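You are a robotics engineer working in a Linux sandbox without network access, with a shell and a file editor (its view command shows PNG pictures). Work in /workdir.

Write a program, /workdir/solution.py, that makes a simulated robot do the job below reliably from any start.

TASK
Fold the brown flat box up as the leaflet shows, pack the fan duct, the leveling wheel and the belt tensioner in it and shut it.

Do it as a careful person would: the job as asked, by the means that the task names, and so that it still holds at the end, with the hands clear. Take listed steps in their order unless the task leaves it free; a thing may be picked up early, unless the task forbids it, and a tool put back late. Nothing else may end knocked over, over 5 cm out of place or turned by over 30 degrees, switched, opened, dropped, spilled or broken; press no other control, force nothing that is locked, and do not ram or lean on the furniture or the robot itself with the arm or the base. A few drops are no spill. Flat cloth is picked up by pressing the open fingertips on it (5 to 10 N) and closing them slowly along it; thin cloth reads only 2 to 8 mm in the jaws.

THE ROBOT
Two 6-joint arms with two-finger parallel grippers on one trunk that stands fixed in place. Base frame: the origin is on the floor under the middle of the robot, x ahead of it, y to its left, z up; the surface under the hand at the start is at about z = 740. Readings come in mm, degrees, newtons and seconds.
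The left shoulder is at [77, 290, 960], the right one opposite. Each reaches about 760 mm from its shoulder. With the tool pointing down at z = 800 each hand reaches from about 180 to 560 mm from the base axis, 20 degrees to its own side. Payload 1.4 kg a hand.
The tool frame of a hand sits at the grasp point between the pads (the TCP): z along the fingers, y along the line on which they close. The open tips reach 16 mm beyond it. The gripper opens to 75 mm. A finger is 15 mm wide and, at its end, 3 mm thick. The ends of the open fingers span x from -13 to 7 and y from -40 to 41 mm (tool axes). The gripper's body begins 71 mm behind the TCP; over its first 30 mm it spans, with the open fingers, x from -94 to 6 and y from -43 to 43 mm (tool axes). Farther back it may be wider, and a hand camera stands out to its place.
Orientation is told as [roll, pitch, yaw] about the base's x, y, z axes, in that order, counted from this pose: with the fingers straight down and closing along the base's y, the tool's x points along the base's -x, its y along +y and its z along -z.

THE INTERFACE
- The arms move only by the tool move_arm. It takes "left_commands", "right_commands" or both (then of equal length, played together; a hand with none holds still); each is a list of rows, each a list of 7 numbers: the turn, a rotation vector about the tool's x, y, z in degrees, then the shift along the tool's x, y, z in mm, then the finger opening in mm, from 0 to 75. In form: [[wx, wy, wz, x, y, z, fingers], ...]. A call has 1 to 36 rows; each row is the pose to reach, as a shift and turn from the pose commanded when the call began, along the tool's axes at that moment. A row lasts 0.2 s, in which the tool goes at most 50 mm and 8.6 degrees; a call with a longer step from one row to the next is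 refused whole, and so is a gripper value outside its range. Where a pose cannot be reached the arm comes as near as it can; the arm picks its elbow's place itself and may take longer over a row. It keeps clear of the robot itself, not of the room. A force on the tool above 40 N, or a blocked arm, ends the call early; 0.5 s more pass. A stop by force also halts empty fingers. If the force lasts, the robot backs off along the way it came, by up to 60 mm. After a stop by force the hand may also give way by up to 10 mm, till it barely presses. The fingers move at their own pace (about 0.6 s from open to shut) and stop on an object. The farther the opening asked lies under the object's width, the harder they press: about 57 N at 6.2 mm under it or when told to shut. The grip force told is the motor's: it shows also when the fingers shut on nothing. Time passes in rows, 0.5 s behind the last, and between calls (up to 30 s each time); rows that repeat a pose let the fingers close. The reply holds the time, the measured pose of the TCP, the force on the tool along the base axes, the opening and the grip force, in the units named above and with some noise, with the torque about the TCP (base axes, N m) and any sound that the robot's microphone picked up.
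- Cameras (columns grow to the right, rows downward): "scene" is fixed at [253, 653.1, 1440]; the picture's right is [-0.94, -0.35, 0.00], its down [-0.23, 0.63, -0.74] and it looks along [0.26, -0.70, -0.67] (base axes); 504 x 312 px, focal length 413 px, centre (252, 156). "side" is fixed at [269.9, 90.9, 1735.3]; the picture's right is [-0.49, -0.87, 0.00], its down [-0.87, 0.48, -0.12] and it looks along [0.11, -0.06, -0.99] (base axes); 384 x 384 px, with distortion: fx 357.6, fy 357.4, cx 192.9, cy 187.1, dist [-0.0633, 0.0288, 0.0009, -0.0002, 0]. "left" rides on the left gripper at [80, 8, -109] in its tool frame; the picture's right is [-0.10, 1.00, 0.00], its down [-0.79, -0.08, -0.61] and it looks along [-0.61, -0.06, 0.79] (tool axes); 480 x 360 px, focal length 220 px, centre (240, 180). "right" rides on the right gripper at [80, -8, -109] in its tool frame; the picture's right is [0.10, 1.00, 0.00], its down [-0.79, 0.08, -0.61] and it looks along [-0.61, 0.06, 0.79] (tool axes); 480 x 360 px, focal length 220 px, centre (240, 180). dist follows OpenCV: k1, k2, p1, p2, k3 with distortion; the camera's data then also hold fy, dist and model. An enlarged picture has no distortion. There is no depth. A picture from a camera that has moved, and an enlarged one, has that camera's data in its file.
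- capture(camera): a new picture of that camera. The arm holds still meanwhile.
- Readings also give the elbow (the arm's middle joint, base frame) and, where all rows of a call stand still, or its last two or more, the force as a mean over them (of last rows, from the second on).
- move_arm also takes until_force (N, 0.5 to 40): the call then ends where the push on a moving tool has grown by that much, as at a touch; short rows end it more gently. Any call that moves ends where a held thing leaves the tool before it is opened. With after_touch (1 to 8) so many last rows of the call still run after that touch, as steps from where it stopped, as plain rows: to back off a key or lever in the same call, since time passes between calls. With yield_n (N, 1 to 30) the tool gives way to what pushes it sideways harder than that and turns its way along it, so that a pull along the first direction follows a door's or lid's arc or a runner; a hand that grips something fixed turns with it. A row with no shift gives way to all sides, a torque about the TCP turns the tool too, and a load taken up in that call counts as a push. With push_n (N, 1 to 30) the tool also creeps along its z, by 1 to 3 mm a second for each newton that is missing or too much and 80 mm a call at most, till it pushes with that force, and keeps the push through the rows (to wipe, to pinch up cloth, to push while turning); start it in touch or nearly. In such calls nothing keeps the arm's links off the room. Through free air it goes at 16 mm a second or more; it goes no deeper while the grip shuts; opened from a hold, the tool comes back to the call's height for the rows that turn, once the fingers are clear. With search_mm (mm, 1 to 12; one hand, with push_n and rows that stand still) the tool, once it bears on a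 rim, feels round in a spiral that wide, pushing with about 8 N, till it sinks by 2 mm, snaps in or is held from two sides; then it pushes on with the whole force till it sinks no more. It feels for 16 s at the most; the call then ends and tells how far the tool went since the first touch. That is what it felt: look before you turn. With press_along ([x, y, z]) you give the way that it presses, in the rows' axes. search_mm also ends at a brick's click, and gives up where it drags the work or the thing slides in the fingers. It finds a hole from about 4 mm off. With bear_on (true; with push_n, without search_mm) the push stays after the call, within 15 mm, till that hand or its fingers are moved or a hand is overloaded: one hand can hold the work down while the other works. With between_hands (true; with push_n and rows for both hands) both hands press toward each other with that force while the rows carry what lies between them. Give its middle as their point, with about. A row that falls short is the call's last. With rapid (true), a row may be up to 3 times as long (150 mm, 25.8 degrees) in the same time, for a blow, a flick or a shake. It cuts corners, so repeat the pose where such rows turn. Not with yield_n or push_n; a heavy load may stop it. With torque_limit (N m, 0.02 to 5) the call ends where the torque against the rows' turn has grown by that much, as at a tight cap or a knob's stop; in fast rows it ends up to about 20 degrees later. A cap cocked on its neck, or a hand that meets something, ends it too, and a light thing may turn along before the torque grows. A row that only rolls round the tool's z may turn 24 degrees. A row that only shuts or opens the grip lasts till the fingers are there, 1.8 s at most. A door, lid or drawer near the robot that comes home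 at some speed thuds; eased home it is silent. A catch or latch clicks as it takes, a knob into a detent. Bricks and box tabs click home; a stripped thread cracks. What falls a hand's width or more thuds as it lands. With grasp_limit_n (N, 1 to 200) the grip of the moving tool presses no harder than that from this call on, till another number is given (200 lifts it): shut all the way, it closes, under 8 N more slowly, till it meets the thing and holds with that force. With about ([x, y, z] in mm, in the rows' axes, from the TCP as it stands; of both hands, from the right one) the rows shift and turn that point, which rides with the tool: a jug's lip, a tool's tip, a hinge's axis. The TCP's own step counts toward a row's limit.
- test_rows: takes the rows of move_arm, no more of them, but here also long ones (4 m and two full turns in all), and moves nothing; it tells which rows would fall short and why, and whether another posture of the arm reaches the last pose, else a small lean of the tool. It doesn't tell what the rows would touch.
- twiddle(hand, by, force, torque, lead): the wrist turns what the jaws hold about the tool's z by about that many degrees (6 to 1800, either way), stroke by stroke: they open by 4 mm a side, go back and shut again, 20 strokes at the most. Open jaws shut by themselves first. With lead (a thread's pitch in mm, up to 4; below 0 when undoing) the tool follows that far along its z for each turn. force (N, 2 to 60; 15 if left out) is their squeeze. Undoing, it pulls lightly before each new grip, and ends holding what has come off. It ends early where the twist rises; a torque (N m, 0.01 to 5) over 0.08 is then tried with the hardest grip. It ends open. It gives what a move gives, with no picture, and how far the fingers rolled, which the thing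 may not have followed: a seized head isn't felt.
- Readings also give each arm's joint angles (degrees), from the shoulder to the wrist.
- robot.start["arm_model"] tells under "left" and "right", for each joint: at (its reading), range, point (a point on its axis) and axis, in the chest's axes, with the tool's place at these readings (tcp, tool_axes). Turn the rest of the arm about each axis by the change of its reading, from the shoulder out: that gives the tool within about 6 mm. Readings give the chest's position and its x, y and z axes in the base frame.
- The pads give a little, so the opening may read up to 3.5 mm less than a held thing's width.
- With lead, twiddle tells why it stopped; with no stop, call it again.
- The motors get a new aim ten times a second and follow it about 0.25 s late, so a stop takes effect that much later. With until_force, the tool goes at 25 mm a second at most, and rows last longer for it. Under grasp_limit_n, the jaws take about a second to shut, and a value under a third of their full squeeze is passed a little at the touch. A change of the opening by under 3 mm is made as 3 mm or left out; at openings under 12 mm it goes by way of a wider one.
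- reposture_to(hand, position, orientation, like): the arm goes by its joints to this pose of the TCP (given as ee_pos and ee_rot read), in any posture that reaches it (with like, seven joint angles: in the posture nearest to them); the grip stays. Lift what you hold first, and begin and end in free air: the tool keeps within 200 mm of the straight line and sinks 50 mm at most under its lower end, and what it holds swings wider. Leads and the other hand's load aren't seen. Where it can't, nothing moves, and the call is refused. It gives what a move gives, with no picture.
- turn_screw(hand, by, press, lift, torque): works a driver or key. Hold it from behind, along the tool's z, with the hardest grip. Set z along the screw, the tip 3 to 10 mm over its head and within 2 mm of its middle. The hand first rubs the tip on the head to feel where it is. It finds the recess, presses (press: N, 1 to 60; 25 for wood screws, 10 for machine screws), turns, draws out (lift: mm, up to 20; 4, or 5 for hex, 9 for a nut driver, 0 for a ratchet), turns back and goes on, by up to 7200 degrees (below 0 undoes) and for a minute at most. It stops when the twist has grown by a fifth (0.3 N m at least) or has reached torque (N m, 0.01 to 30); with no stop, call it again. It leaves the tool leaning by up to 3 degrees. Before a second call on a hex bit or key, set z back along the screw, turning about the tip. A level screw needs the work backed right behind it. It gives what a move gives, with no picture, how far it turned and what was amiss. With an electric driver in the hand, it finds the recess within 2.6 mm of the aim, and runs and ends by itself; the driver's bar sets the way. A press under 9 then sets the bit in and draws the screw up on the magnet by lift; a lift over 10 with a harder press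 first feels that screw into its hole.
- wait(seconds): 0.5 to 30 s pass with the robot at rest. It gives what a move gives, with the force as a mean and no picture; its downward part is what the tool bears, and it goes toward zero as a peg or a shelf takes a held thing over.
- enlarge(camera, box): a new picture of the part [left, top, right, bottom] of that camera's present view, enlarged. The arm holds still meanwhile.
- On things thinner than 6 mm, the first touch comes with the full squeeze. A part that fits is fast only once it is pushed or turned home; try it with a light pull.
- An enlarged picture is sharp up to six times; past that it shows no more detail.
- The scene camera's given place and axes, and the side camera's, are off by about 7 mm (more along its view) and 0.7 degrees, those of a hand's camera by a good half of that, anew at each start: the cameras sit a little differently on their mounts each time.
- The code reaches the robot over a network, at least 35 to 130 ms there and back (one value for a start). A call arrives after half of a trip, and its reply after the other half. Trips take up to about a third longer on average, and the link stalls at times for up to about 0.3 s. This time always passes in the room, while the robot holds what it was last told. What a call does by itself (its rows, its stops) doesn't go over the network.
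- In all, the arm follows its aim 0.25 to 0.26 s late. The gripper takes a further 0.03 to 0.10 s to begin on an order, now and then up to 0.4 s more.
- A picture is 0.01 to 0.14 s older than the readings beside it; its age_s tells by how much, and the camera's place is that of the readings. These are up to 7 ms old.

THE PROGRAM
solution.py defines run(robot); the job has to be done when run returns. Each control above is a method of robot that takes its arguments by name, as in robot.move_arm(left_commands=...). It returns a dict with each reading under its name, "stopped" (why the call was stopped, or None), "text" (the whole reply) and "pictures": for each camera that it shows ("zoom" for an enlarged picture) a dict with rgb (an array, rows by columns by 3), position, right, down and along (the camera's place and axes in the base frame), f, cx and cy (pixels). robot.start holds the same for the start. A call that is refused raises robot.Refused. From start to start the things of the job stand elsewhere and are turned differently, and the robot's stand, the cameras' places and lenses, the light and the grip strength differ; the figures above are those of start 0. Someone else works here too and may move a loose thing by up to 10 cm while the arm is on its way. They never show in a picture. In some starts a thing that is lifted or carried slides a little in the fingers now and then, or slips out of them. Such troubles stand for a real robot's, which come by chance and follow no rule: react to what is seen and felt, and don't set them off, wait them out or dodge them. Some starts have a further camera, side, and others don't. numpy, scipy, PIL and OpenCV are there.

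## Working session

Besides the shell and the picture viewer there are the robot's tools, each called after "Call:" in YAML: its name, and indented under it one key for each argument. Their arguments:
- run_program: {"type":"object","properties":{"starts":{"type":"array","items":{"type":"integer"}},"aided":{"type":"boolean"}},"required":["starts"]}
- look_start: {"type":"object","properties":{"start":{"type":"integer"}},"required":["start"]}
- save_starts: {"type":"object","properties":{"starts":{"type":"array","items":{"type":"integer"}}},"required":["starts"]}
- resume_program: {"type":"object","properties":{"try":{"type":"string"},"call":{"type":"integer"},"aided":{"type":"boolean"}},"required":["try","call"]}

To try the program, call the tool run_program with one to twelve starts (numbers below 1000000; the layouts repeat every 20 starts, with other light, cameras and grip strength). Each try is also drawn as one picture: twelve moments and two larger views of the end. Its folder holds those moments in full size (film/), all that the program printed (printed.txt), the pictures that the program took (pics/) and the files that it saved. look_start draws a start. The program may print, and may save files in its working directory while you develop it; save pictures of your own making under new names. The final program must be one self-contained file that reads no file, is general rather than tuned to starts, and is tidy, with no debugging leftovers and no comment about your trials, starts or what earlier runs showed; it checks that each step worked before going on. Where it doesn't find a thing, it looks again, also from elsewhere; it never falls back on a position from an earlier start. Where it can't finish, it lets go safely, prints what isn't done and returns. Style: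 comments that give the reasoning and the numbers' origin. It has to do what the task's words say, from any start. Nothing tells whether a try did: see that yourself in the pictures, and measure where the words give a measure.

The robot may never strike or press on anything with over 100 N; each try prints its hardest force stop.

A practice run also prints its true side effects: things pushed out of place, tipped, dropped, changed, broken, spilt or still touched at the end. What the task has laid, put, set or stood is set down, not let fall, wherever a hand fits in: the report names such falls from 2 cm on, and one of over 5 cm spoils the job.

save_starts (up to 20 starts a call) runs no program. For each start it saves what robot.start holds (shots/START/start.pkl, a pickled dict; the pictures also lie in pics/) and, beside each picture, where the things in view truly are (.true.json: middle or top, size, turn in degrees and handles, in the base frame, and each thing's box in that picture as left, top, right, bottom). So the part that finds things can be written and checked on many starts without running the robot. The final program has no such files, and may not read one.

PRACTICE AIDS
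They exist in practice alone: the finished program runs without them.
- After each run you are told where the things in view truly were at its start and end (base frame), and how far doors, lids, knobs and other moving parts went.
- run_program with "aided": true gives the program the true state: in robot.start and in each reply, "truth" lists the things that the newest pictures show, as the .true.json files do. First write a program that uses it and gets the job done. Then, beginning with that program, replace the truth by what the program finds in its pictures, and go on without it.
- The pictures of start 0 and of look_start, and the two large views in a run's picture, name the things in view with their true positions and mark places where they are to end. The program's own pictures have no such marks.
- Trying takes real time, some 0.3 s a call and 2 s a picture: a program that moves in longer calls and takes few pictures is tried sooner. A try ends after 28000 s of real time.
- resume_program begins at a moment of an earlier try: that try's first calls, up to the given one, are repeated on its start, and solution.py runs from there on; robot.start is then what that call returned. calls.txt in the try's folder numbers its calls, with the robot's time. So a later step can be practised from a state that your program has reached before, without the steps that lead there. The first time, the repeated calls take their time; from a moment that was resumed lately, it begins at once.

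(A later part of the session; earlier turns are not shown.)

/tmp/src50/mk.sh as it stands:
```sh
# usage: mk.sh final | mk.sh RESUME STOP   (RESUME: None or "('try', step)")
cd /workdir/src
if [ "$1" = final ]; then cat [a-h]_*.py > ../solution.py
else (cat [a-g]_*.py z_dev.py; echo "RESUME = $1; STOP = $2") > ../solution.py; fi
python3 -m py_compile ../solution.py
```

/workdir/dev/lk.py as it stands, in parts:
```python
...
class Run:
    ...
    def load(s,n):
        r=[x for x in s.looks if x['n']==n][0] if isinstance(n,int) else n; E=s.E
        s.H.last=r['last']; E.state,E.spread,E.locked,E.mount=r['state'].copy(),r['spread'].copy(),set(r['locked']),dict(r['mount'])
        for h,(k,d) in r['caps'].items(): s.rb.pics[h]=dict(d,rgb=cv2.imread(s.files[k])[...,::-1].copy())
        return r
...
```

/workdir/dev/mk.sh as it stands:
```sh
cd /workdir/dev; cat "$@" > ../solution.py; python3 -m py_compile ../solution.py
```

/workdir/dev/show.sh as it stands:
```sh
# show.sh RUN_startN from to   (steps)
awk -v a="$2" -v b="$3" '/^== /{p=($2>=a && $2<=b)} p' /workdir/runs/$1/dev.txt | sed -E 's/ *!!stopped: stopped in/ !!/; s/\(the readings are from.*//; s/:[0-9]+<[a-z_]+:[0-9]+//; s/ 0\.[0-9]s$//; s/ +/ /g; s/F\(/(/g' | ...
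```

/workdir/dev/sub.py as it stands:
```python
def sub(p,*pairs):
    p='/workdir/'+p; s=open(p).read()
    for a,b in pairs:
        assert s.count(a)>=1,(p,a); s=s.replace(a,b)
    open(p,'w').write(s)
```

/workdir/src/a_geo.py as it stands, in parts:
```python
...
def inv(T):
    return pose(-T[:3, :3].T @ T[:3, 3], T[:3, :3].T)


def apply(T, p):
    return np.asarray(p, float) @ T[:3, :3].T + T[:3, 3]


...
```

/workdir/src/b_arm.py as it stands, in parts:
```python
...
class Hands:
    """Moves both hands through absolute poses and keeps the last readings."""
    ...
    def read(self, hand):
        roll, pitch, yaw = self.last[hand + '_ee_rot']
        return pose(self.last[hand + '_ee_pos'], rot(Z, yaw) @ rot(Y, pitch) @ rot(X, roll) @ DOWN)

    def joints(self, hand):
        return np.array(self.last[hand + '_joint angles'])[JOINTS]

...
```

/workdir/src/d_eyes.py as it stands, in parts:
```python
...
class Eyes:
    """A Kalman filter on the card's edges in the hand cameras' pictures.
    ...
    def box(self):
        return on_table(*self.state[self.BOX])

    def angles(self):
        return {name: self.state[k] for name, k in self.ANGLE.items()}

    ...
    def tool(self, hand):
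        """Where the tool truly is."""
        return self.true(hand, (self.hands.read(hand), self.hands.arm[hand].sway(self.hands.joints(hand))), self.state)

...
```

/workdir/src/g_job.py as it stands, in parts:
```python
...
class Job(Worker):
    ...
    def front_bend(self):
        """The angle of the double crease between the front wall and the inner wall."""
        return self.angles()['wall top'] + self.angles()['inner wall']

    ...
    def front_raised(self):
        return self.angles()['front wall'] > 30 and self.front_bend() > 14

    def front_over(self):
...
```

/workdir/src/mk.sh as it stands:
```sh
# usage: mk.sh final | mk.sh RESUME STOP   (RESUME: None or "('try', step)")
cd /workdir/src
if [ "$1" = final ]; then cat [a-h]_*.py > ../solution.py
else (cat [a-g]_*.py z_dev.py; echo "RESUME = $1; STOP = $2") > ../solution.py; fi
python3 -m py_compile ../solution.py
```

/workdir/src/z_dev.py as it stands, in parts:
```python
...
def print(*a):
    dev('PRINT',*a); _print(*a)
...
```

Call:
run_program:
  starts: [51,71]
  aided: true

```text
start 51: the program ran to its end; ended at 468 s after 240 calls; force stops 0; side effects: none; picture: runs/069_start51/film.png
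truly, at the start (base frame, mm): brown flat box middle [392.0, 201.0, 741.0], turned -86.0 degrees; fan duct middle [371.0, -8.0, 753.0], turned -80.0 degrees; brown flat box inside top [393.0, 201.0, 743.0], turned -86.0 degrees; leveling wheel middle [450.0, -3.0, 753.0], turned -86.0 degrees; belt tensioner middle [530.0, 3.0, 753.0], turned -94.0 degrees; brown flat box front wall middle [303.0, 195.0, 741.0], turned to -0.0 degrees (shut 90.0, open 0.0); brown flat box wall top middle [279.0, 193.0, 741.0], turned to -0.0 degrees (shut 90.0, open 0.0); brown flat box inner wall middle [254.0, 192.0, 741.0], turned to 0.0 degrees (shut 90.0, open 0.0); brown flat box left front ear middle [295.0, 298.0, 741.0], turned to -0.0 degrees (shut 90.0, open 0.0); brown flat box left side middle [385.0, 304.0, 741.0], turned to 0.0 degrees (shut 90.0, open 0.0); brown flat box right front ear middle [308.0, 92.0, 741.0], turned to -0.0 degrees (shut 90.0, open 0.0); brown flat box right side middle [398.0, 98.0, 741.0], turned to 0.0 degrees (shut 90.0, open 0.0); brown flat box back wall middle [480.0, 206.0, 741.0], turned to -0.0 degrees (shut 90.0, open 0.0); spares tray middle [450.0, -3.0, 744.0], turned -86.0 degrees; brown flat box left back ear middle [472.0, 309.0, 741.0], turned to 0.0 degrees (shut 90.0, open 0.0); brown flat box right back ear middle [486.0, 104.0, 741.0], turned to 0.0 degrees (shut 90.0, open 0.0)
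truly, at the end (base frame, mm): brown flat box middle [364.0, 245.0, 741.0], turned -10.0 degrees; fan duct middle [371.0, -8.0, 753.0], turned -80.0 degrees; brown flat box inside top [364.0, 247.0, 743.0], turned -10.0 degrees; leveling wheel middle [450.0, -3.0, 753.0], turned -86.0 degrees; belt tensioner middle [530.0, 3.0, 753.0], turned -94.0 degrees; brown flat box left back ear middle [307.0, 321.0, 771.0], turned to 85.2 degrees (shut 90.0, open 0.0); brown flat box left lid wing middle [303.0, 432.0, 748.0], turned to 1.1 degrees (shut 90.0, open 0.0); brown flat box lid middle [394.0, 414.0, 747.0], turned to -0.8 degrees (shut 90.0, open 0.0); brown flat box back wall middle [379.0, 332.0, 743.0], turned to 3.6 degrees (shut 90.0, open 0.0); brown flat box left side middle [274.0, 261.0, 761.0], turned to 63.8 degrees (shut 90.0, open 0.0); brown flat box lid flap middle [407.0, 491.0, 751.0], turned to -0.0 degrees (shut 90.0, open 0.0); brown flat box right back ear middle [442.0, 297.0, 771.0], turned to 86.4 degrees (shut 90.0, open 0.0); spares tray middle [450.0, -3.0, 744.0], turned -86.0 degrees; brown flat box right lid wing middle [486.0, 400.0, 748.0], turned to 1.0 degrees (shut 90.0, open 0.0); brown flat box left front ear middle [285.0, 187.0, 772.0], turned to 73.2 degrees (shut 90.0, open 0.0); brown flat box inner wall middle [346.0, 144.0, 803.0], turned to 1.5 degrees (shut 90.0, open 0.0)
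truly, parts that move: brown flat box front wall turns from 90 (shut) to 0 (open) degrees: -0 at the start, -0 to 100.7 on the way, 58 at the end; brown flat box wall top turns from 90 (shut) to 0 (open) degrees: -0 at the start, -17.2 to 39.4 on the way, 3.6 at the end; brown flat box inner wall turns from 90 (shut) to 0 (open) degrees: 0 at the start, -11.2 to 14.8 on the way, 1.5 at the end; brown flat box left front ear turns from 90 (shut) to 0 (open) degrees: -0 at the start, -7 to 129.2 on the way, 73.2 at the end; brown flat box left side turns from 90 (shut) to 0 (open) degrees: 0 at the start, -0.1 to 137.8 on the way, 63.8 at the end; brown flat box right front ear turns from 90 (shut) to 0 (open) degrees: -0 at the start, -12.8 to 135.4 on the way, 76.7 at the end; brown flat box right side turns from 90 (shut) to 0 (open) degrees: 0 at the start, 0 to 140.5 on the way, 65.9 at the end; brown flat box back wall turns from 90 (shut) to 0 (open) degrees: -0 at the start, -0 to 19 on the way, 3.6 at the end
raise the front wall: not yet
raise the front wall: not yet
raise the front wall: not yet
raise the front wall: not yet
raise the front wall: not yet
raise the front wall: not yet
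raise the front wall: not yet
raise the front wall: not yet
Not done: could not raise the front wall.

start 71: the program ran to its end; ended at 318 s after 181 calls; force stops 0; side effects: none; picture: runs/069_start71/film.png
truly, at the start (base frame, mm): brown flat box middle [392.0, 201.0, 741.0], turned -86.0 degrees; fan duct middle [371.0, -8.0, 753.0], turned -80.0 degrees; brown flat box inside top [393.0, 201.0, 743.0], turned -86.0 degrees; leveling wheel middle [450.0, -3.0, 753.0], turned -86.0 degrees; belt tensioner middle [530.0, 3.0, 753.0], turned -94.0 degrees; brown flat box front wall middle [303.0, 195.0, 741.0], turned to -0.0 degrees (shut 90.0, open 0.0); brown flat box wall top middle [279.0, 193.0, 741.0], turned to -0.0 degrees (shut 90.0, open 0.0); brown flat box inner wall middle [254.0, 192.0, 741.0], turned to 0.0 degrees (shut 90.0, open 0.0); brown flat box left front ear middle [295.0, 298.0, 741.0], turned to -0.0 degrees (shut 90.0, open 0.0); brown flat box left side middle [385.0, 304.0, 741.0], turned to 0.0 degrees (shut 90.0, open 0.0); brown flat box right front ear middle [308.0, 92.0, 741.0], turned to -0.0 degrees (shut 90.0, open 0.0); brown flat box right side middle [398.0, 98.0, 741.0], turned to 0.0 degrees (shut 90.0, open 0.0); brown flat box back wall middle [480.0, 206.0, 741.0], turned to -0.0 degrees (shut 90.0, open 0.0); folded green t-shirt middle [330.0, -528.0, 750.0], turned -1.0 degrees; brown flat box left back ear middle [472.0, 309.0, 741.0], turned to 0.0 degrees (shut 90.0, open 0.0); brown flat box right back ear middle [486.0, 104.0, 741.0], turned to 0.0 degrees (shut 90.0, open 0.0)
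truly, at the end (base frame, mm): brown flat box middle [357.0, 192.0, 741.0], turned -6.0 degrees; fan duct middle [371.0, -8.0, 753.0], turned -80.0 degrees; brown flat box inside top [357.0, 194.0, 743.0], turned -6.0 degrees; leveling wheel middle [450.0, -3.0, 753.0], turned -86.0 degrees; belt tensioner middle [530.0, 3.0, 753.0], turned -94.0 degrees; brown flat box left lid wing middle [283.0, 375.0, 748.0], turned to 1.2 degrees (shut 90.0, open 0.0); brown flat box lid flap middle [383.0, 440.0, 751.0], turned to -0.0 degrees (shut 90.0, open 0.0); brown flat box lid middle [375.0, 362.0, 747.0], turned to -0.9 degrees (shut 90.0, open 0.0); brown flat box left back ear middle [306.0, 263.0, 763.0], turned to 86.0 degrees (shut 90.0, open 0.0); brown flat box back wall middle [366.0, 280.0, 743.0], turned to 3.7 degrees (shut 90.0, open 0.0); spares tray middle [450.0, -3.0, 744.0], turned -86.0 degrees; brown flat box right lid wing middle [468.0, 355.0, 748.0], turned to 1.2 degrees (shut 90.0, open 0.0); brown flat box right back ear middle [421.0, 251.0, 763.0], turned to 85.7 degrees (shut 90.0, open 0.0); brown flat box left side middle [275.0, 201.0, 763.0], turned to 89.2 degrees (shut 90.0, open 0.0); brown flat box wall top middle [350.0, 129.0, 785.0], turned to 89.3 degrees (shut 90.0, open 0.0); brown flat box front wall middle [349.0, 126.0, 763.0], turned to 89.3 degrees (shut 90.0, open 0.0)
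truly, parts that move: brown flat box front wall turns from 90 (shut) to 0 (open) degrees: -0 at the start, -0.1 to 95.2 on the way, 89.3 at the end; brown flat box wall top turns from 90 (shut) to 0 (open) degrees: -0 at the start, -8.9 to 97.8 on the way, 89.3 at the end; brown flat box inner wall turns from 90 (shut) to 0 (open) degrees: 0 at the start, -10 to 110.1 on the way, 89.8 at the end; brown flat box left front ear turns from 90 (shut) to 0 (open) degrees: -0 at the start, -8.9 to 131.7 on the way, 89.5 at the end; brown flat box left side turns from 90 (shut) to 0 (open) degrees: 0 at the start, -0.1 to 138.6 on the way, 89.2 at the end; brown flat box right front ear turns from 90 (shut) to 0 (open) degrees: -0 at the start, -13.7 to 133.9 on the way, 89.5 at the end; brown flat box right side turns from 90 (shut) to 0 (open) degrees: 0 at the start, 0 to 140.9 on the way, 89.5 at the end; brown flat box back wall turns from 90 (shut) to 0 (open) degrees: -0 at the start, -0 to 18.9 on the way, 3.7 at the end
```

```bash
cd /workdir; sh dev/show.sh 069_start51 8 9 | head -62; echo; sh dev/show.sh 069_start71 8 10 | head -70
```

```text
== 8 start the front wall (call 121)
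122 210 travel L(25 26 68) g0 (1 -0 0) R(-143 -0 75) g50 (-3 2 0) 
124 LOOK lr [sc 247 n 236 sh 0.88 su 1] at(372 247 84) err(-1 2 0)
125 214 start_front:1280 L(28 24 1) g0 (0 -1 22) R(-144 -1 2) g50 (-0 -0 4) 
126 217 start_front:1282 L(26 24 2) g0 (4 -0 22) R(-126 2 5) g51 (-17 3 3) 
127 220 steer R(-121 2 30) g51 (-1 -8 0) | IW 10 WT 10 FW 5
128 220 steer R(-117 2 40) g51 (-12 0 3) | IW 15 WT 16 FW 7
129 222 steer R(-55 4 66) g50 (-9 6 0) | FW -0 WT 26 IW 4
130 225 start_front:1291 L(25 24 2) g0 (5 -1 22) R(-38 1 72) g50 (-0 -0 0) 
131 227 start_front:1292 L(23 27 69) g0 (1 0 -3) R(-145 -0 68) g50 (2 -0 -0) 
133 LOOK lr [sc 240 n 235 sh 0.86 su 1] at(372 247 85) err(-2 2 1) FW 3/-0 WT 19/26 IW 6/4
== 9 raise the front wall (call 133)
134 231 travel L(-1 25 70) g0 (1 -1 -1) R(-151 2 78) g41 (7 -5 -1) 
136 LOOK lr [sc 302 n 282 sh 0.91 su 1] at(371 247 85) err(-1 2 1) WT 20/26
137 235 front_up:1316 L(0 24 1) g0 (4 -4 23) R(-118 -2 32) g41 (-2 1 0) | IW 8 WT 32 FW 4
138 237 front_up:1320 R(-125 -0 30) g2 (0 -2 -0) | WT 39 FW 8
139 243 front_up:1331 R(-68 -0 73) g2 (-8 -1 -2) | box(373 247 83 0) IW -11 WT -8 FW 94 LFE 102 RFE 102
140 247 front_up:1333 L(-1 26 2) g0 (4 -1 22) R(-68 -0 73) g2 (-6 -2 -1) 
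141 251 front_up:1335 L(-2 25 8) g0 (0 -4 -3) R(-107 1 100) g36 (7 -5 -0) | IW 1 WT 9 LFE 74 FW 52 RFE 77
142 254 front_up:1338 L(-2 26 67) g0 (-0 -2 -0) R(-133 0 107) g39 (7 -6 -0) 
144 LOOK lr [sc 320 n 302 sh 0.92 su 6] at(370 246 84) err(-1 3 1) FW 52/52 WT 8/9 IW 2/1 LS 72/71 LFE 71/74 RS 70/72 RFE 75/77
PRINT raise the front wall: not yet
145 255 travel L(-1 26 68) g0 (-0 1 -0) R(-116 -0 81) g39 (-1 -0 1) 
147 LOOK lr [sc 318 n 297 sh 0.93 su 5] at(370 246 84) err(-1 3 1)
148 259 front_up:1316 L(-1 25 1) g0 (4 -2 22) R(-77 -1 87) g39 (-1 1 -0) | FW 66 LFE 80 RFE 80
149 262 front_up:1320 R(-101 1 62) g2 (1 -1 0) | box(372 247 83 0) IW -3 WT -1 FW 60 LFE 77 RFE 77
150 266 front_up:1324 R(-66 2 71) g2 (-5 -2 8) | IW -9 WT -15 FW 97 LFE 111 RFE 113
151 268 front_up:1325 L(-1 25 1) g0 (4 -2 21) R(-66 2 71) g2 (-4 -1 8) | LS 69
152 271 front_up:1331 R(-63 2 74) g2 (-2 -5 -1) | WT -13 LFE 109 RFE 110 RS 70
153 276 front_up:1333 L(-1 25 1) g0 (3 -1 22) R(-63 2 74) g2 (-3 -4 -0) 
154 280 front_up:1335 L(-1 28 6) g0 (-0 -2 -1) R(-108 0 100) g36 (2 -1 -0) | IW 2 WT 4 LFE 74 FW 56 RFE 77
155 282 front_up:1338 L(-1 25 68) g0 (-1 -0 -0) R(-133 0 107) g39 (2 -3 -1) 
157 LOOK lr [sc 354 n 342 sh 0.92 su 8] at(369 246 83) err(-1 2 0) FW 55/56 WT 6/4 IW 1/2 LS 69/68 LFE 69/74 RS 71/69 RFE 76/77
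PRINT raise the front wall: not yet
158 284 travel L(-1 25 69) g0 (-1 0 -1) R(-115 -2 82) g39 (1 -1 -0) 
160 LOOK lr [sc 317 n 306 sh 0.94 su 1] at(369 247 84) err(-1 3 1)
161 288 front_up:1316 L(-0 24 1) g0 (3 -4 21) R(-76 -1 87) g39 (-2 0 -0) | box(371 247 83 0) FW 70 LFE 81 RFE 81
162 291 front_up:1320 R(-99 1 64) g2 (1 -2 0) | IW -4 WT -6 FW 66
163 294 front_up:1324 R(-66 2 70) g2 (-14 4 7) | IW -10 WT -16 FW 98 LFE 114 RFE 115
164 297 front_up:1325 L(-0 24 1) g0 (3 -2 22) R(-66 2 70) g2 (-7 -1 7) | LS 66 RS 67
165 300 front_up:1331 R(-64 3 74) g2 (6 -11 0) | box(370 246 82 0) WT -14 LFE 110 RFE 111
166 304 front_up:1333 L(-1 25 1) g0 (3 -0 22) R(-64 3 73) g2 (-4 -4 -1) 
167 309 front_up:1335 L(-2 26 7) g0 (-0 -1 -1) R(-107 3 101) g36 (8 -7 1) | IW 1 WT 4 FW 56 LFE 73 RFE 77
168 311 front_up:1338 L(-1 27 69) g0 (-1 -1 -2) R(-133 1 107) g39 (3 -2 -0) 
170 LOOK lr [sc 344 n 334 sh 0.92 su 8] at(369 246 83) err(-0 1 1) FW 55/56 WT 7/4 IW 1/1 LS 66/66 LFE 68/73 RS 67/67 RFE 76/77
PRINT raise the front wall: not yet
171 313 travel L(-0 26 69) g0 (-1 0 -0) R(-114 1 80) g39 (-7 5 1) 
173 LOOK lr [sc 302 n 294 sh 0.92 su 2] at(368 246 83) err(-0 2 1) LFE 67/73
174 317 front_up:1316 L(1 24 1) g0 (3 -1 22) R(-76 -1 88) g39 (-3 2 -0) | FW 70 LFE 80 RFE 80
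175 320 front_up:1320 R(-101 2 63) g2 (-1 0 0) | IW -2 WT -5 FW 63 LFE 76 RFE 77
176 324 front_up:1324 R(-65 3 71) g2 (-14 3 6) | IW -10 WT -16 FW 100 LFE 115 RFE 117
177 326 front_up:1325 L(1 24 1) g0 (3 -0 23) R(-65 3 71) g2 (-7 -1 7) | LS 64 RS 65
178 329 front_up:1331 R(-64 3 73) g2 (-17 5 -3) | WT -14 LFE 110 RFE 111
179 334 front_up:1333 L(1 24 1) g0 (3 -1 23) R(-63 3 73) g2 (-8 -1 -2) | box(369 246 82 0)
180 338 front_up:1335 L(-1 26 7) g0 (-0 -0 -1) R(-107 1 103) g36 (9 -6 0) | IW 2 WT 4 FW 57 LFE 73 RFE 77
181 341 front_up:1338 L(-1 26 68) g0 (-0 0 -1) R(-132 1 108) g39 (5 -6 0) 
183 LOOK lr [sc 342 n 330 sh 0.92 su 7] at(367 246 83) err(-0 2 1) FW 55/57 WT 8/4 IW 2/2 LS 65/64 LFE 67/73 RS 65/66 RFE 76/77
PRINT raise the front wall: not yet
184 342 travel L(-1 25 69) g0 (0 -1 -0) R(-113 -1 81) g39 (-1 -1 1) 
186 LOOK lr [sc 309 n 296 sh 0.93 su 1] at(367 246 83) err(0 2 1) LFE 67/73
187 346 front_up:1316 L(-1 25 1) g0 (3 -0 22) R(-75 -1 87) g39 (-2 0 0) | FW 71 LFE 80 RFE 80
188 349 front_up:1320 R(-100 1 63) g2 (1 -0 0) | IW -2 WT -5 FW 64 LFE 76 RFE 77

== 8 start the front wall (call 118)
119 204 travel L(25 26 68) g0 (-0 -1 -1) R(-145 1 73) g50 (-5 4 -0) 
121 LOOK lr [sc 245 n 236 sh 0.89 su 1] at(371 242 85) err(2 0 1)
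122 208 start_front:1280 L(27 24 1) g0 (0 -0 22) R(-143 -0 2) g50 (-1 1 4) 
123 210 start_front:1282 L(25 24 2) g0 (6 -0 21) R(-125 2 4) g51 (-19 4 4) 
124 212 steer R(-119 2 34) g51 (-12 -1 2) | box(371 241 84 0) IW 12 WT 13 FW 7
125 213 steer R(-118 2 36) g51 (-12 -0 2) 
126 214 steer R(-78 1 58) g50 (-5 0 1) | IW 20 FW 1 WT 78
127 217 start_front:1291 L(25 24 2) g0 (4 -1 22) R(-40 -0 69) g50 (-5 3 -0) | box(371 240 84 0) WT 41 IW 4
128 220 start_front:1292 L(23 26 69) g0 (1 -1 -2) R(-145 1 68) g50 (-3 2 -1) 
130 LOOK lr [sc 228 n 222 sh 0.87 su 3] at(370 242 85) err(2 1 1) FW 3/1 WT 28/41 IW 14/4
== 9 raise the front wall (call 130)
131 223 travel L(-1 25 69) g0 (0 -1 -0) R(-143 -0 78) g41 (2 -2 1) 
133 LOOK lr [sc 247 n 237 sh 0.90 su 1] at(370 242 85) err(2 1 1) WT 28/41 IW 14/4
134 227 front_up:1316 L(-1 25 2) g0 (1 -2 22) R(-109 -2 44) g41 (-2 1 -0) | IW 7 WT 51
135 230 front_up:1320 R(-125 -1 30) g2 (0 -1 -0) | box(370 240 84 0)
136 235 front_up:1331 R(-67 2 77) g2 (-15 3 -0) | box(368 238 83 0) IW -10 WT -9 FW 95 LFE 106 RFE 108
137 240 front_up:1333 L(-2 27 1) g0 (3 -1 21) R(-67 2 77) g2 (-8 -2 0) 
138 244 front_up:1335 L(-2 28 6) g0 (-1 1 -1) R(-108 -0 102) g36 (7 -6 0) | box(368 239 83 0) IW 0 WT 15 LFE 74 FW 53 RFE 76
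139 246 front_up:1338 L(-2 27 69) g0 (-0 4 0) R(-133 -0 109) g40 (6 -5 0) 
141 LOOK lr [sc 275 n 260 sh 0.92 su 5] at(368 241 83) err(2 0 0) FW 53/53 WT 10/15 IW 7/0 LS 72/72 LFE 74/74 RS 72/73 RFE 74/76
== 10 lock the front wall (call 141)
142 250 travel R(-408 -9 194) g73 (1 -3 -0) 
144 254 travel L(0 106 78) g40 (-1 -1 2) 
145 LOOK l [sc 188 n 184 sh 0.95 su 1] at(369 242 83) err(3 -0 0) WT 10/15 IW 7/0
146 256 take L(-0 89 24) g2 (-0 0 1) | box(369 239 83 0)
147 258 slide L(-50 95 25) g2 (1 1 0) | box(357 193 84 0)
148 260 release L(-0 111 85) g30 (2 -1 -4) 
149 LOOK l [sc 193 n 187 sh 0.95 su 1] at(358 193 84) err(1 -1 -0) WT 10/15 IW 7/0
150 264 travel L(25 26 71) g0 (-0 1 1) R(-151 -1 80) g0 (-2 2 1) 
152 LOOK lr [sc 329 n 282 sh 0.94 su 2] at(357 195 84) err(2 1 0) WT 9/15 IW 7/0
153 268 front_over L(25 25 2) g0 (3 -0 22) R(-144 -1 34) g20 (-1 1 0) 
154 270 steer R(-104 -2 74) g58 (-5 3 -1) | WT 21 FW 76 RFE 84 LFE 84
155 272 steer R(-89 -2 70) g58 (-5 3 -1) | IW 3 WT 30 FW 81 RFE 86 LFE 86
156 273 steer R(-70 -2 61) g58 (-5 3 3) | WT 43 IW 6 FW 90 RFE 100 LFE 101
157 275 steer R(-64 -2 48) g58 (-2 1 5) | WT 62 IW 11 RFE 104 LS 80 LFE 106 RS 81
158 276 steer R(-69 -2 30) g58 (-5 4 5) | box(357 192 84 0) WT 94 FW 86 IW 17 RFE 89 LFE 91 LS 90 RS 90
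159 278 steer R(-59 -1 35) g36 (-1 1 6) | IW 23
160 280 front_over R(-56 1 16) g30 (-1 -1 6) | IW 48 FW 88 WT 98
161 282 front_over R(-54 2 13) g31 (-2 -0 3) | IW 51
162 283 front_over R(-61 0 13) g19 (-8 6 -0) | IW 82 WT 83
163 285 front_over R(-64 2 14) g10 (-1 1 0) | IW 108 WT 70
164 287 front_over R(-65 2 13) g10 (1 -2 4) | IW 110
165 289 front_over R(-66 2 12) g10 (1 -1 9) 
166 290 front_over R(-66 2 8) g10 (-1 1 11) !!heard: click, click | IW 98 WT 82
167 292 front_over R(-67 2 6) g10 (1 -1 13) 
168 293 front_over R(-66 4 7) g20 (-1 -0 -0) 
169 296 front_over L(23 26 70) g0 (-0 -1 -1) R(-63 0 81) g30 (-3 1 -1) 
171 LOOK lr [sc 265 n 238 sh 0.94 su 1] at(356 193 84) err(1 1 0) FW 90/89 WT 86/82 IW 94/97 LS 89/89 LFE 90/90 RS 90/90 RFE 90/90
172 299 travel R(-360 -13 194) g75 (3 -4 1) 
173 302 travel L(-63 0 100) g75 (1 3 -1) 
174 LOOK l [sc 97 n 97 sh 1.00 su 1] at(356 192 84) err(0 1 0)
175 306 seat_tabs L(-65 1 48) g74 (-1 -1 8) 
176 308 seat_tabs L(-64 1 46) g74 (-1 -1 16) | WT 88 FW 91 IW 91
177 309 seat_tabs L(-63 4 44) g74 (-2 -1 24) 
178 310 seat_tabs L(-62 1 108) g75 (1 -0 -1) 
179 LOOK l [sc 96 n 97 sh 0.99 su 0] at(356 193 84) err(1 1 -0) FW 87/89 WT 82/89 IW 94/90 LS 89/89 LFE 90/90 RS 90/90 RFE 90/90
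180 315 travel L(219 91 219) g75 (-1 -1 -1) 
181 318 
END {'FW': 89, 'WT': 89, 'IW': 90, 'LFE': 90, 'LS': 89, 'RFE': 90, 'RS': 90, 'BW': 4, 'LBE': 86, 'RBE': 86, 'LW': 1, 'RW': 1, 'LID': -1, 'LF': 0}
```

```bash
cd /workdir; grep -h "front_up:13[0-9]*.*FW [6-9][0-9]" runs/060_start*/dev.txt runs/057_start*/dev.txt runs/065*/dev.txt | sed -E 's/:[0-9]+<[a-z_]+:[0-9]+//; s/ +/ /g' | cut -c1-150 | head -40; cat > dev/tool_at.py <<'E'
import pickle,sys,glob
for f in sorted(glob.glob('/workdir/src/[a-f]_*.py')): exec(compile(open(f).read(),f,'exec'))
np.set_printoptions(precision=1,suppress=True,linewidth=200)
run=sys.argv[1]; hand=sys.argv[2]; calls=list(map(int,sys.argv[3:]))
L=pickle.load(open(f'runs/{run}/log.pkl','rb'))['log']
try: S=pickle.load(open(f'runs/{run}/start.pkl','rb'))
except Exception: S=pickle.load(open(glob.glob(f'runs/*_{run.split("_")[1]}/start.pkl')[0],'rb'))
class R: start=S
H=Hands(R); E=Eyes(R,H)
for l in L:
    if l['n'] in calls:
        H.last=l['last']; E.state=l['state']; B=inv(E.box())
        T=B@E.tool(hand); Tr=B@H.read(hand)
        print(l['n'],'true z',T[:3,2]*100,'slope %.1f'%np.degrees(np.arctan2(-T[2,2],T[0,2])),'read slope %.1f'%np.degrees(np.arctan2(-Tr[2,2],Tr[0,2])),'tip',apply(T,[0,0,16]),'q',H.joints(hand),'F',B[:3,:3]@l['last'][hand+'_force'],'M',B[:3,:3]@l['last'][hand+'_ft_torque']*1000, {k:round(l['angles'].get(k,0)) for k in('front wall','wall top','inner wall')})
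E
python3 dev/tool_at.py 069_start51 right 138 139 140 149 150 152;  python3 dev/tool_at.py 069_start71 right 135 136 137
```

```text
158 261 front_up:1313 R(-63 1 74) g2 F(-15 6 -2) | IW -9 WT 5 FW 91 LFE 93 RFE 93 RS 73
138 true z [ 54.3   0.1 -84. ] slope 57.1 read slope 57.7 tip [-124.6   -0.5   29.8] q [43.3 52.1 83.7 19.7 68.3 50.8] F [ 0.3 -1.9 -0.1] M [ 71.6 -13.3   0. ] {'front wall': 8, 'wall top': 39, 'inner wall': 10}
139 true z [ 26.8 -17.9 -94.7] slope 74.2 read slope 75.1 tip [-67.9  -0.5  73.4] q [53.3 66.6 37.6 58.5 90.1 58.2] F [-8.4 -1.4 -1.9] M [646.2 282.4 310. ] {'front wall': 94, 'wall top': -8, 'inner wall': -11}
140 true z [ 26.8 -18.  -94.6] slope 74.2 read slope 75.1 tip [-67.7  -0.3  73.4] q [53.3 66.6 37.6 58.5 90.2 58.2] F [-6.1 -2.4 -0.9] M [517.2 370.6 200. ] {'front wall': 94, 'wall top': -8, 'inner wall': -11}
149 true z [ 55.5   0.3 -83.2] slope 56.3 read slope 56.8 tip [-101.5    1.2   62.3] q [45.2 50.2 80.  23.4 69.  53.7] F [ 0.6 -1.1  0. ] M [ 67.4  27.4 -40. ] {'front wall': 60, 'wall top': -1, 'inner wall': -3}
150 true z [ 29.4  -9.6 -95.1] slope 72.8 read slope 73.6 tip [-65.9   2.   71. ] q [52.2 67.9 36.4 59.4 85.2 57.2] F [-4.8 -1.7  7.7] M [530.7 208.3 300. ] {'front wall': 97, 'wall top': -15, 'inner wall': -9}
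152 true z [ 26.3 -15.8 -95.2] slope 74.6 read slope 75.4 tip [-63.4   2.3  73.8] q [53.7 67.7 35.6 60.1 89.7 58.9] F [-2.4 -5.  -1. ] M [616.9 247.8 290. ] {'front wall': 97, 'wall top': -13, 'inner wall': -9}
135 true z [ 53.7  -0.5 -84.3] slope 57.5 read slope 58.4 tip [-125.1   -0.7   29.9] q [42.8 50.7 86.3 18.9 68.8 50.1] F [ 0.5 -1.  -0.1] M [-4.7 49.8 30. ] {'front wall': 2, 'wall top': 50, 'inner wall': 5}
136 true z [ 24.9 -15.4 -95.6] slope 75.4 read slope 76.5 tip [-66.9   2.1  76.9] q [53.  66.1 37.6 60.9 89.6 58. ] F [-15.5   3.4  -0.5] M [572.5 214.5 230. ] {'front wall': 95, 'wall top': -9, 'inner wall': -10}
137 true z [ 25.  -15.6 -95.6] slope 75.4 read slope 76.5 tip [-66.5   2.3  77. ] q [53.  66.1 37.4 61.  89.7 57.9] F [-8.4 -1.6  0.5] M [614.8 298.8 210. ] {'front wall': 95, 'wall top': -9, 'inner wall': -10}
```

```bash
cd /workdir; cp src/g_job.py dev/x_job_69.py; python3 - <<'E'
exec(open('dev/sub.py').read())
sub('src/g_job.py',("        return self.angles()['front wall'] > 30 and self.front_bend() > 14\n","        return self.angles()['front wall'] > 54 or self.angles()['front wall'] > 30 and self.front_bend() > 14\n"))
E
sh src/mk.sh "('069_start51', 9)" 10
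```

```text
(no output)
```

Call:
resume_program:
  try: "069_start51"
  call: 133
  aided: true

```text
start 51: the program ran to its end; ended at 425 s after 100 calls; force stops 0; side effects: none; picture: runs/070_start51/film.png
truly, at the start (base frame, mm): brown flat box middle [392.0, 201.0, 741.0], turned -86.0 degrees; fan duct middle [371.0, -8.0, 753.0], turned -80.0 degrees; brown flat box inside top [393.0, 201.0, 743.0], turned -86.0 degrees; leveling wheel middle [450.0, -3.0, 753.0], turned -86.0 degrees; belt tensioner middle [530.0, 3.0, 753.0], turned -94.0 degrees; brown flat box front wall middle [303.0, 195.0, 741.0], turned to -0.0 degrees (shut 90.0, open 0.0); brown flat box wall top middle [279.0, 193.0, 741.0], turned to -0.0 degrees (shut 90.0, open 0.0); brown flat box inner wall middle [254.0, 192.0, 741.0], turned to 0.0 degrees (shut 90.0, open 0.0); brown flat box left front ear middle [295.0, 298.0, 741.0], turned to -0.0 degrees (shut 90.0, open 0.0); brown flat box left side middle [385.0, 304.0, 741.0], turned to 0.0 degrees (shut 90.0, open 0.0); brown flat box right front ear middle [308.0, 92.0, 741.0], turned to -0.0 degrees (shut 90.0, open 0.0); brown flat box right side middle [398.0, 98.0, 741.0], turned to 0.0 degrees (shut 90.0, open 0.0); brown flat box back wall middle [480.0, 206.0, 741.0], turned to -0.0 degrees (shut 90.0, open 0.0); spares tray middle [450.0, -3.0, 744.0], turned -86.0 degrees; brown flat box left back ear middle [472.0, 309.0, 741.0], turned to 0.0 degrees (shut 90.0, open 0.0); brown flat box right back ear middle [486.0, 104.0, 741.0], turned to 0.0 degrees (shut 90.0, open 0.0)
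truly, at the end (base frame, mm): brown flat box middle [360.0, 195.0, 741.0], turned -8.0 degrees; fan duct middle [371.0, -8.0, 753.0], turned -80.0 degrees; brown flat box inside top [360.0, 197.0, 743.0], turned -8.0 degrees; leveling wheel middle [450.0, -3.0, 753.0], turned -86.0 degrees; belt tensioner middle [530.0, 3.0, 753.0], turned -94.0 degrees; brown flat box left lid wing middle [292.0, 381.0, 748.0], turned to 1.1 degrees (shut 90.0, open 0.0); brown flat box lid flap middle [395.0, 442.0, 751.0], turned to -0.0 degrees (shut 90.0, open 0.0); brown flat box lid middle [384.0, 365.0, 748.0], turned to -1.1 degrees (shut 90.0, open 0.0); brown flat box left back ear middle [312.0, 268.0, 763.0], turned to 85.2 degrees (shut 90.0, open 0.0); brown flat box back wall middle [372.0, 283.0, 743.0], turned to 3.9 degrees (shut 90.0, open 0.0); spares tray middle [450.0, -3.0, 744.0], turned -86.0 degrees; brown flat box left side middle [279.0, 207.0, 763.0], turned to 89.1 degrees (shut 90.0, open 0.0); brown flat box right lid wing middle [476.0, 354.0, 748.0], turned to 1.1 degrees (shut 90.0, open 0.0); brown flat box right back ear middle [426.0, 251.0, 763.0], turned to 86.3 degrees (shut 90.0, open 0.0); brown flat box wall top middle [350.0, 133.0, 785.0], turned to 89.1 degrees (shut 90.0, open 0.0); brown flat box left front ear middle [296.0, 141.0, 763.0], turned to 89.5 degrees (shut 90.0, open 0.0)
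truly, parts that move: brown flat box front wall turns from 90 (shut) to 0 (open) degrees: -0 at the start, -0 to 97.9 on the way, 89.3 at the end; brown flat box wall top turns from 90 (shut) to 0 (open) degrees: -0 at the start, -14.8 to 98 on the way, 89.1 at the end; brown flat box inner wall turns from 90 (shut) to 0 (open) degrees: 0 at the start, -11.3 to 109.2 on the way, 89.9 at the end; brown flat box left front ear turns from 90 (shut) to 0 (open) degrees: -0 at the start, -7 to 130.1 on the way, 89.5 at the end; brown flat box left side turns from 90 (shut) to 0 (open) degrees: 0 at the start, -0.1 to 137.8 on the way, 89.1 at the end; brown flat box right front ear turns from 90 (shut) to 0 (open) degrees: -0 at the start, -12.8 to 135.4 on the way, 89.5 at the end; brown flat box right side turns from 90 (shut) to 0 (open) degrees: 0 at the start, 0 to 140.5 on the way, 89.1 at the end; brown flat box back wall turns from 90 (shut) to 0 (open) degrees: -0 at the start, -0 to 19 on the way, 3.9 at the end
raise the front wall: not yet
lock the front wall: not yet
```

```bash
cd /workdir; sh dev/show.sh 070_start51 10 10 | cut -c1-150 | head -70
```

```text
== 10 lock the front wall (call 157)
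158 287 travel R(-418 -9 195) g75 (-0 0 -2) 
160 290 travel L(-1 112 75) g40 (1 -3 0) 
161 LOOK l [sc 186 n 184 sh 0.94 su 3] at(371 247 83) err(-0 0 -0)
162 294 take L(-1 91 24) g2 (0 1 0) | box(373 247 83 0)
163 295 slide L(-49 96 24) g2 (2 1 3) | box(362 202 84 0)
164 298 release L(-0 115 83) g30 (2 1 -1) 
165 LOOK l [sc 189 n 184 sh 0.93 su 1] at(363 201 84) err(-1 -1 0)
166 302 travel L(25 26 68) g0 (-2 5 1) R(-151 -2 82) g0 (-1 0 2) 
168 LOOK lr [sc 298 n 276 sh 0.93 su 4] at(360 202 84) err(-0 2 0)
169 306 front_over L(24 25 1) g0 (2 -0 23) R(-143 -0 36) g20 (-1 0 -0) 
170 308 steer R(-104 -1 73) g58 (-3 2 -1) | WT 7 FW 83 RFE 87 LFE 86
171 309 steer R(-91 -2 71) g58 (-8 6 1) | WT 11 FW 90 RFE 92 LFE 92
172 310 steer R(-72 -1 63) g58 (-2 -0 2) | WT 28 IW 9 FW 96 RFE 108 LFE 108
173 312 steer R(-65 -2 51) g58 (-1 -0 8) | WT 42 IW 13 LS 71 RFE 118 LFE 118
174 314 steer R(-64 -1 48) g58 (-3 1 12) | WT 49 LS 73 RFE 124 LFE 123 RS 73
175 316 steer R(-53 -1 51) g35 (-3 1 15) | WT 56 IW 16 LS 76 RFE 127 LFE 127 RS 76
176 318 front_over R(-51 -0 52) g32 (-6 0 15) 
177 320 front_over R(-50 -1 52) g32 (-5 0 13) | WT 58
178 322 steer R(-65 -3 43) g58 (1 -0 10) | RFE 130 LFE 130
179 324 steer R(-54 -1 48) g36 (-2 0 13) | WT 62 LS 79 RS 79
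180 326 front_over R(-52 -0 50) g32 (-6 0 16) 
181 328 front_over R(-51 -1 51) g31 (-5 -1 13) 
182 330 steer R(-64 -3 41) g58 (3 -1 9) | WT 65
183 332 steer R(-53 -1 47) g36 (-1 1 11) | WT 68 FW 94 LS 82 RS 82
184 335 front_over R(-52 -1 48) g34 (-4 -1 16) 
185 336 front_over R(-51 -1 49) g34 (-5 -0 12) 
186 338 front_over R(-73 -1 58) g60 (1 -2 2) | IW 12 FW 84 RFE 93 LFE 97
187 340 front_over L(24 26 68) g0 (0 -2 -1) R(-83 -2 100) g70 (0 -1 -1) | IW 4 WT 39 LS 80 FW 56 LFE 81 RFE 82
189 LOOK lr [sc 288 n 302 sh 0.89 su 4] at(360 200 85) err(-2 2 1) FW 55/56 WT 31/39 IW 14/4 LS 80/80 LFE 72/81 RS 78/82 RFE 77/82
PRINT lock the front wall: not yet
190 344 travel L(25 26 68) g0 (1 -1 -1) R(-150 1 82) g0 (0 -1 1) 
192 LOOK lr [sc 332 n 324 sh 0.90 su 3] at(360 200 84) err(-2 2 0) WT 31/39 IW 14/4 LFE 72/81 RFE 76/82
193 348 front_over L(25 24 2) g0 (3 -1 23) R(-122 1 46) g20 (-1 1 1) 
194 350 steer R(-87 -1 67) g58 (-2 1 -0) | FW 77 LS 78 RFE 87 LFE 86 RS 81
195 352 steer R(-77 -2 60) g58 (-3 2 2) | WT 50 IW 7 FW 80
196 353 steer R(-73 -2 59) g58 (-3 0 3) | FW 84 RFE 89 LFE 91
197 355 steer R(-67 -2 49) g58 (-2 1 6) | WT 58 IW 15 FW 87 RFE 94 LS 80 LFE 98
198 356 steer R(-68 -2 28) g58 (0 -0 3) | WT 95 IW 18 RFE 90 LFE 90 LS 90 RS 90
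199 358 steer R(-59 -1 33) g36 (-0 -1 6) | WT 98
200 360 front_over R(-55 2 14) g31 (-0 -1 6) | IW 48
201 362 front_over R(-53 2 11) g31 (1 -1 2) | IW 51
202 363 front_over R(-60 2 11) g17 (4 -1 -1) | IW 89 WT 78
203 365 front_over R(-64 3 11) g11 (0 -0 -1) | box(361 200 83 0) FW 90 IW 107 WT 70
204 367 front_over R(-65 3 11) g11 (3 -2 3) 
205 369 front_over R(-66 3 10) g11 (-2 1 8) 
206 371 front_over R(-66 3 8) g12 (-1 1 11) 
207 373 front_over R(-67 3 4) g12 (-1 0 12) 
208 377 front_over R(-65 5 19) g16 (-2 2 0) | box(361 199 83 0)
209 378 front_over R(-66 6 20) g10 (4 -2 0) 
210 380 front_over R(-67 5 20) g11 (0 -1 5) 
211 382 front_over R(-67 5 18) g11 (-1 1 10) 
212 384 front_over R(-68 5 8) g11 (-2 1 10) 
213 386 front_over R(-68 6 4) g12 (-1 0 13) 
214 389 front_over R(-65 6 10) g15 (-0 0 -3) | box(361 198 83 0) IW 98 WT 73
215 391 front_over R(-71 7 10) g10 (1 1 0) | box(360 195 82 0) IW 109 WT 71
216 393 front_over R(-71 7 9) g10 (-0 -1 1) 
217 395 front_over R(-72 7 8) g10 (-1 1 6) 
218 397 front_over R(-72 8 5) g11 (1 -0 12) | IW 99 WT 80
219 399 front_over R(-72 8 4) g11 (-1 1 13) !!heard: click, click 
220 400 front_over R(-66 8 11) g20 (-3 2 1) 
221 403 front_over L(23 26 69) g0 (-1 1 -0) R(-62 -0 81) g30 (2 -1 0) 
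223 LOOK lr [sc 275 n 250 sh 0.94 su 4] at(358 194 83) err(-1 2 1) FW 90/89 WT 86/80 IW 94/98 LS 89/88 LFE 90/90 RS 90/89 RFE 90/90
224 407 travel R(-364 -18 194) g75 (2 -2 1) 
225 410 travel L(-64 1 99) g75 (-1 -3 -1) 
226 LOOK l [sc 98 n 99 sh 0.99 su 1] at(358 194 82) err(-2 2 0)
227 414 seat_tabs L(-65 0 48) g74 (-0 -2 9) 
228 415 seat_tabs L(-64 1 46) g74 (-2 -4 17) | box(359 195 82 0) WT 86 IW 93
229 416 seat_tabs L(-63 4 43) g74 (-1 -2 25) | WT 89 IW 90
230 418 seat_tabs L(-62 -0 107) g75 (1 -1 -2) | box(360 195 82 0)
```

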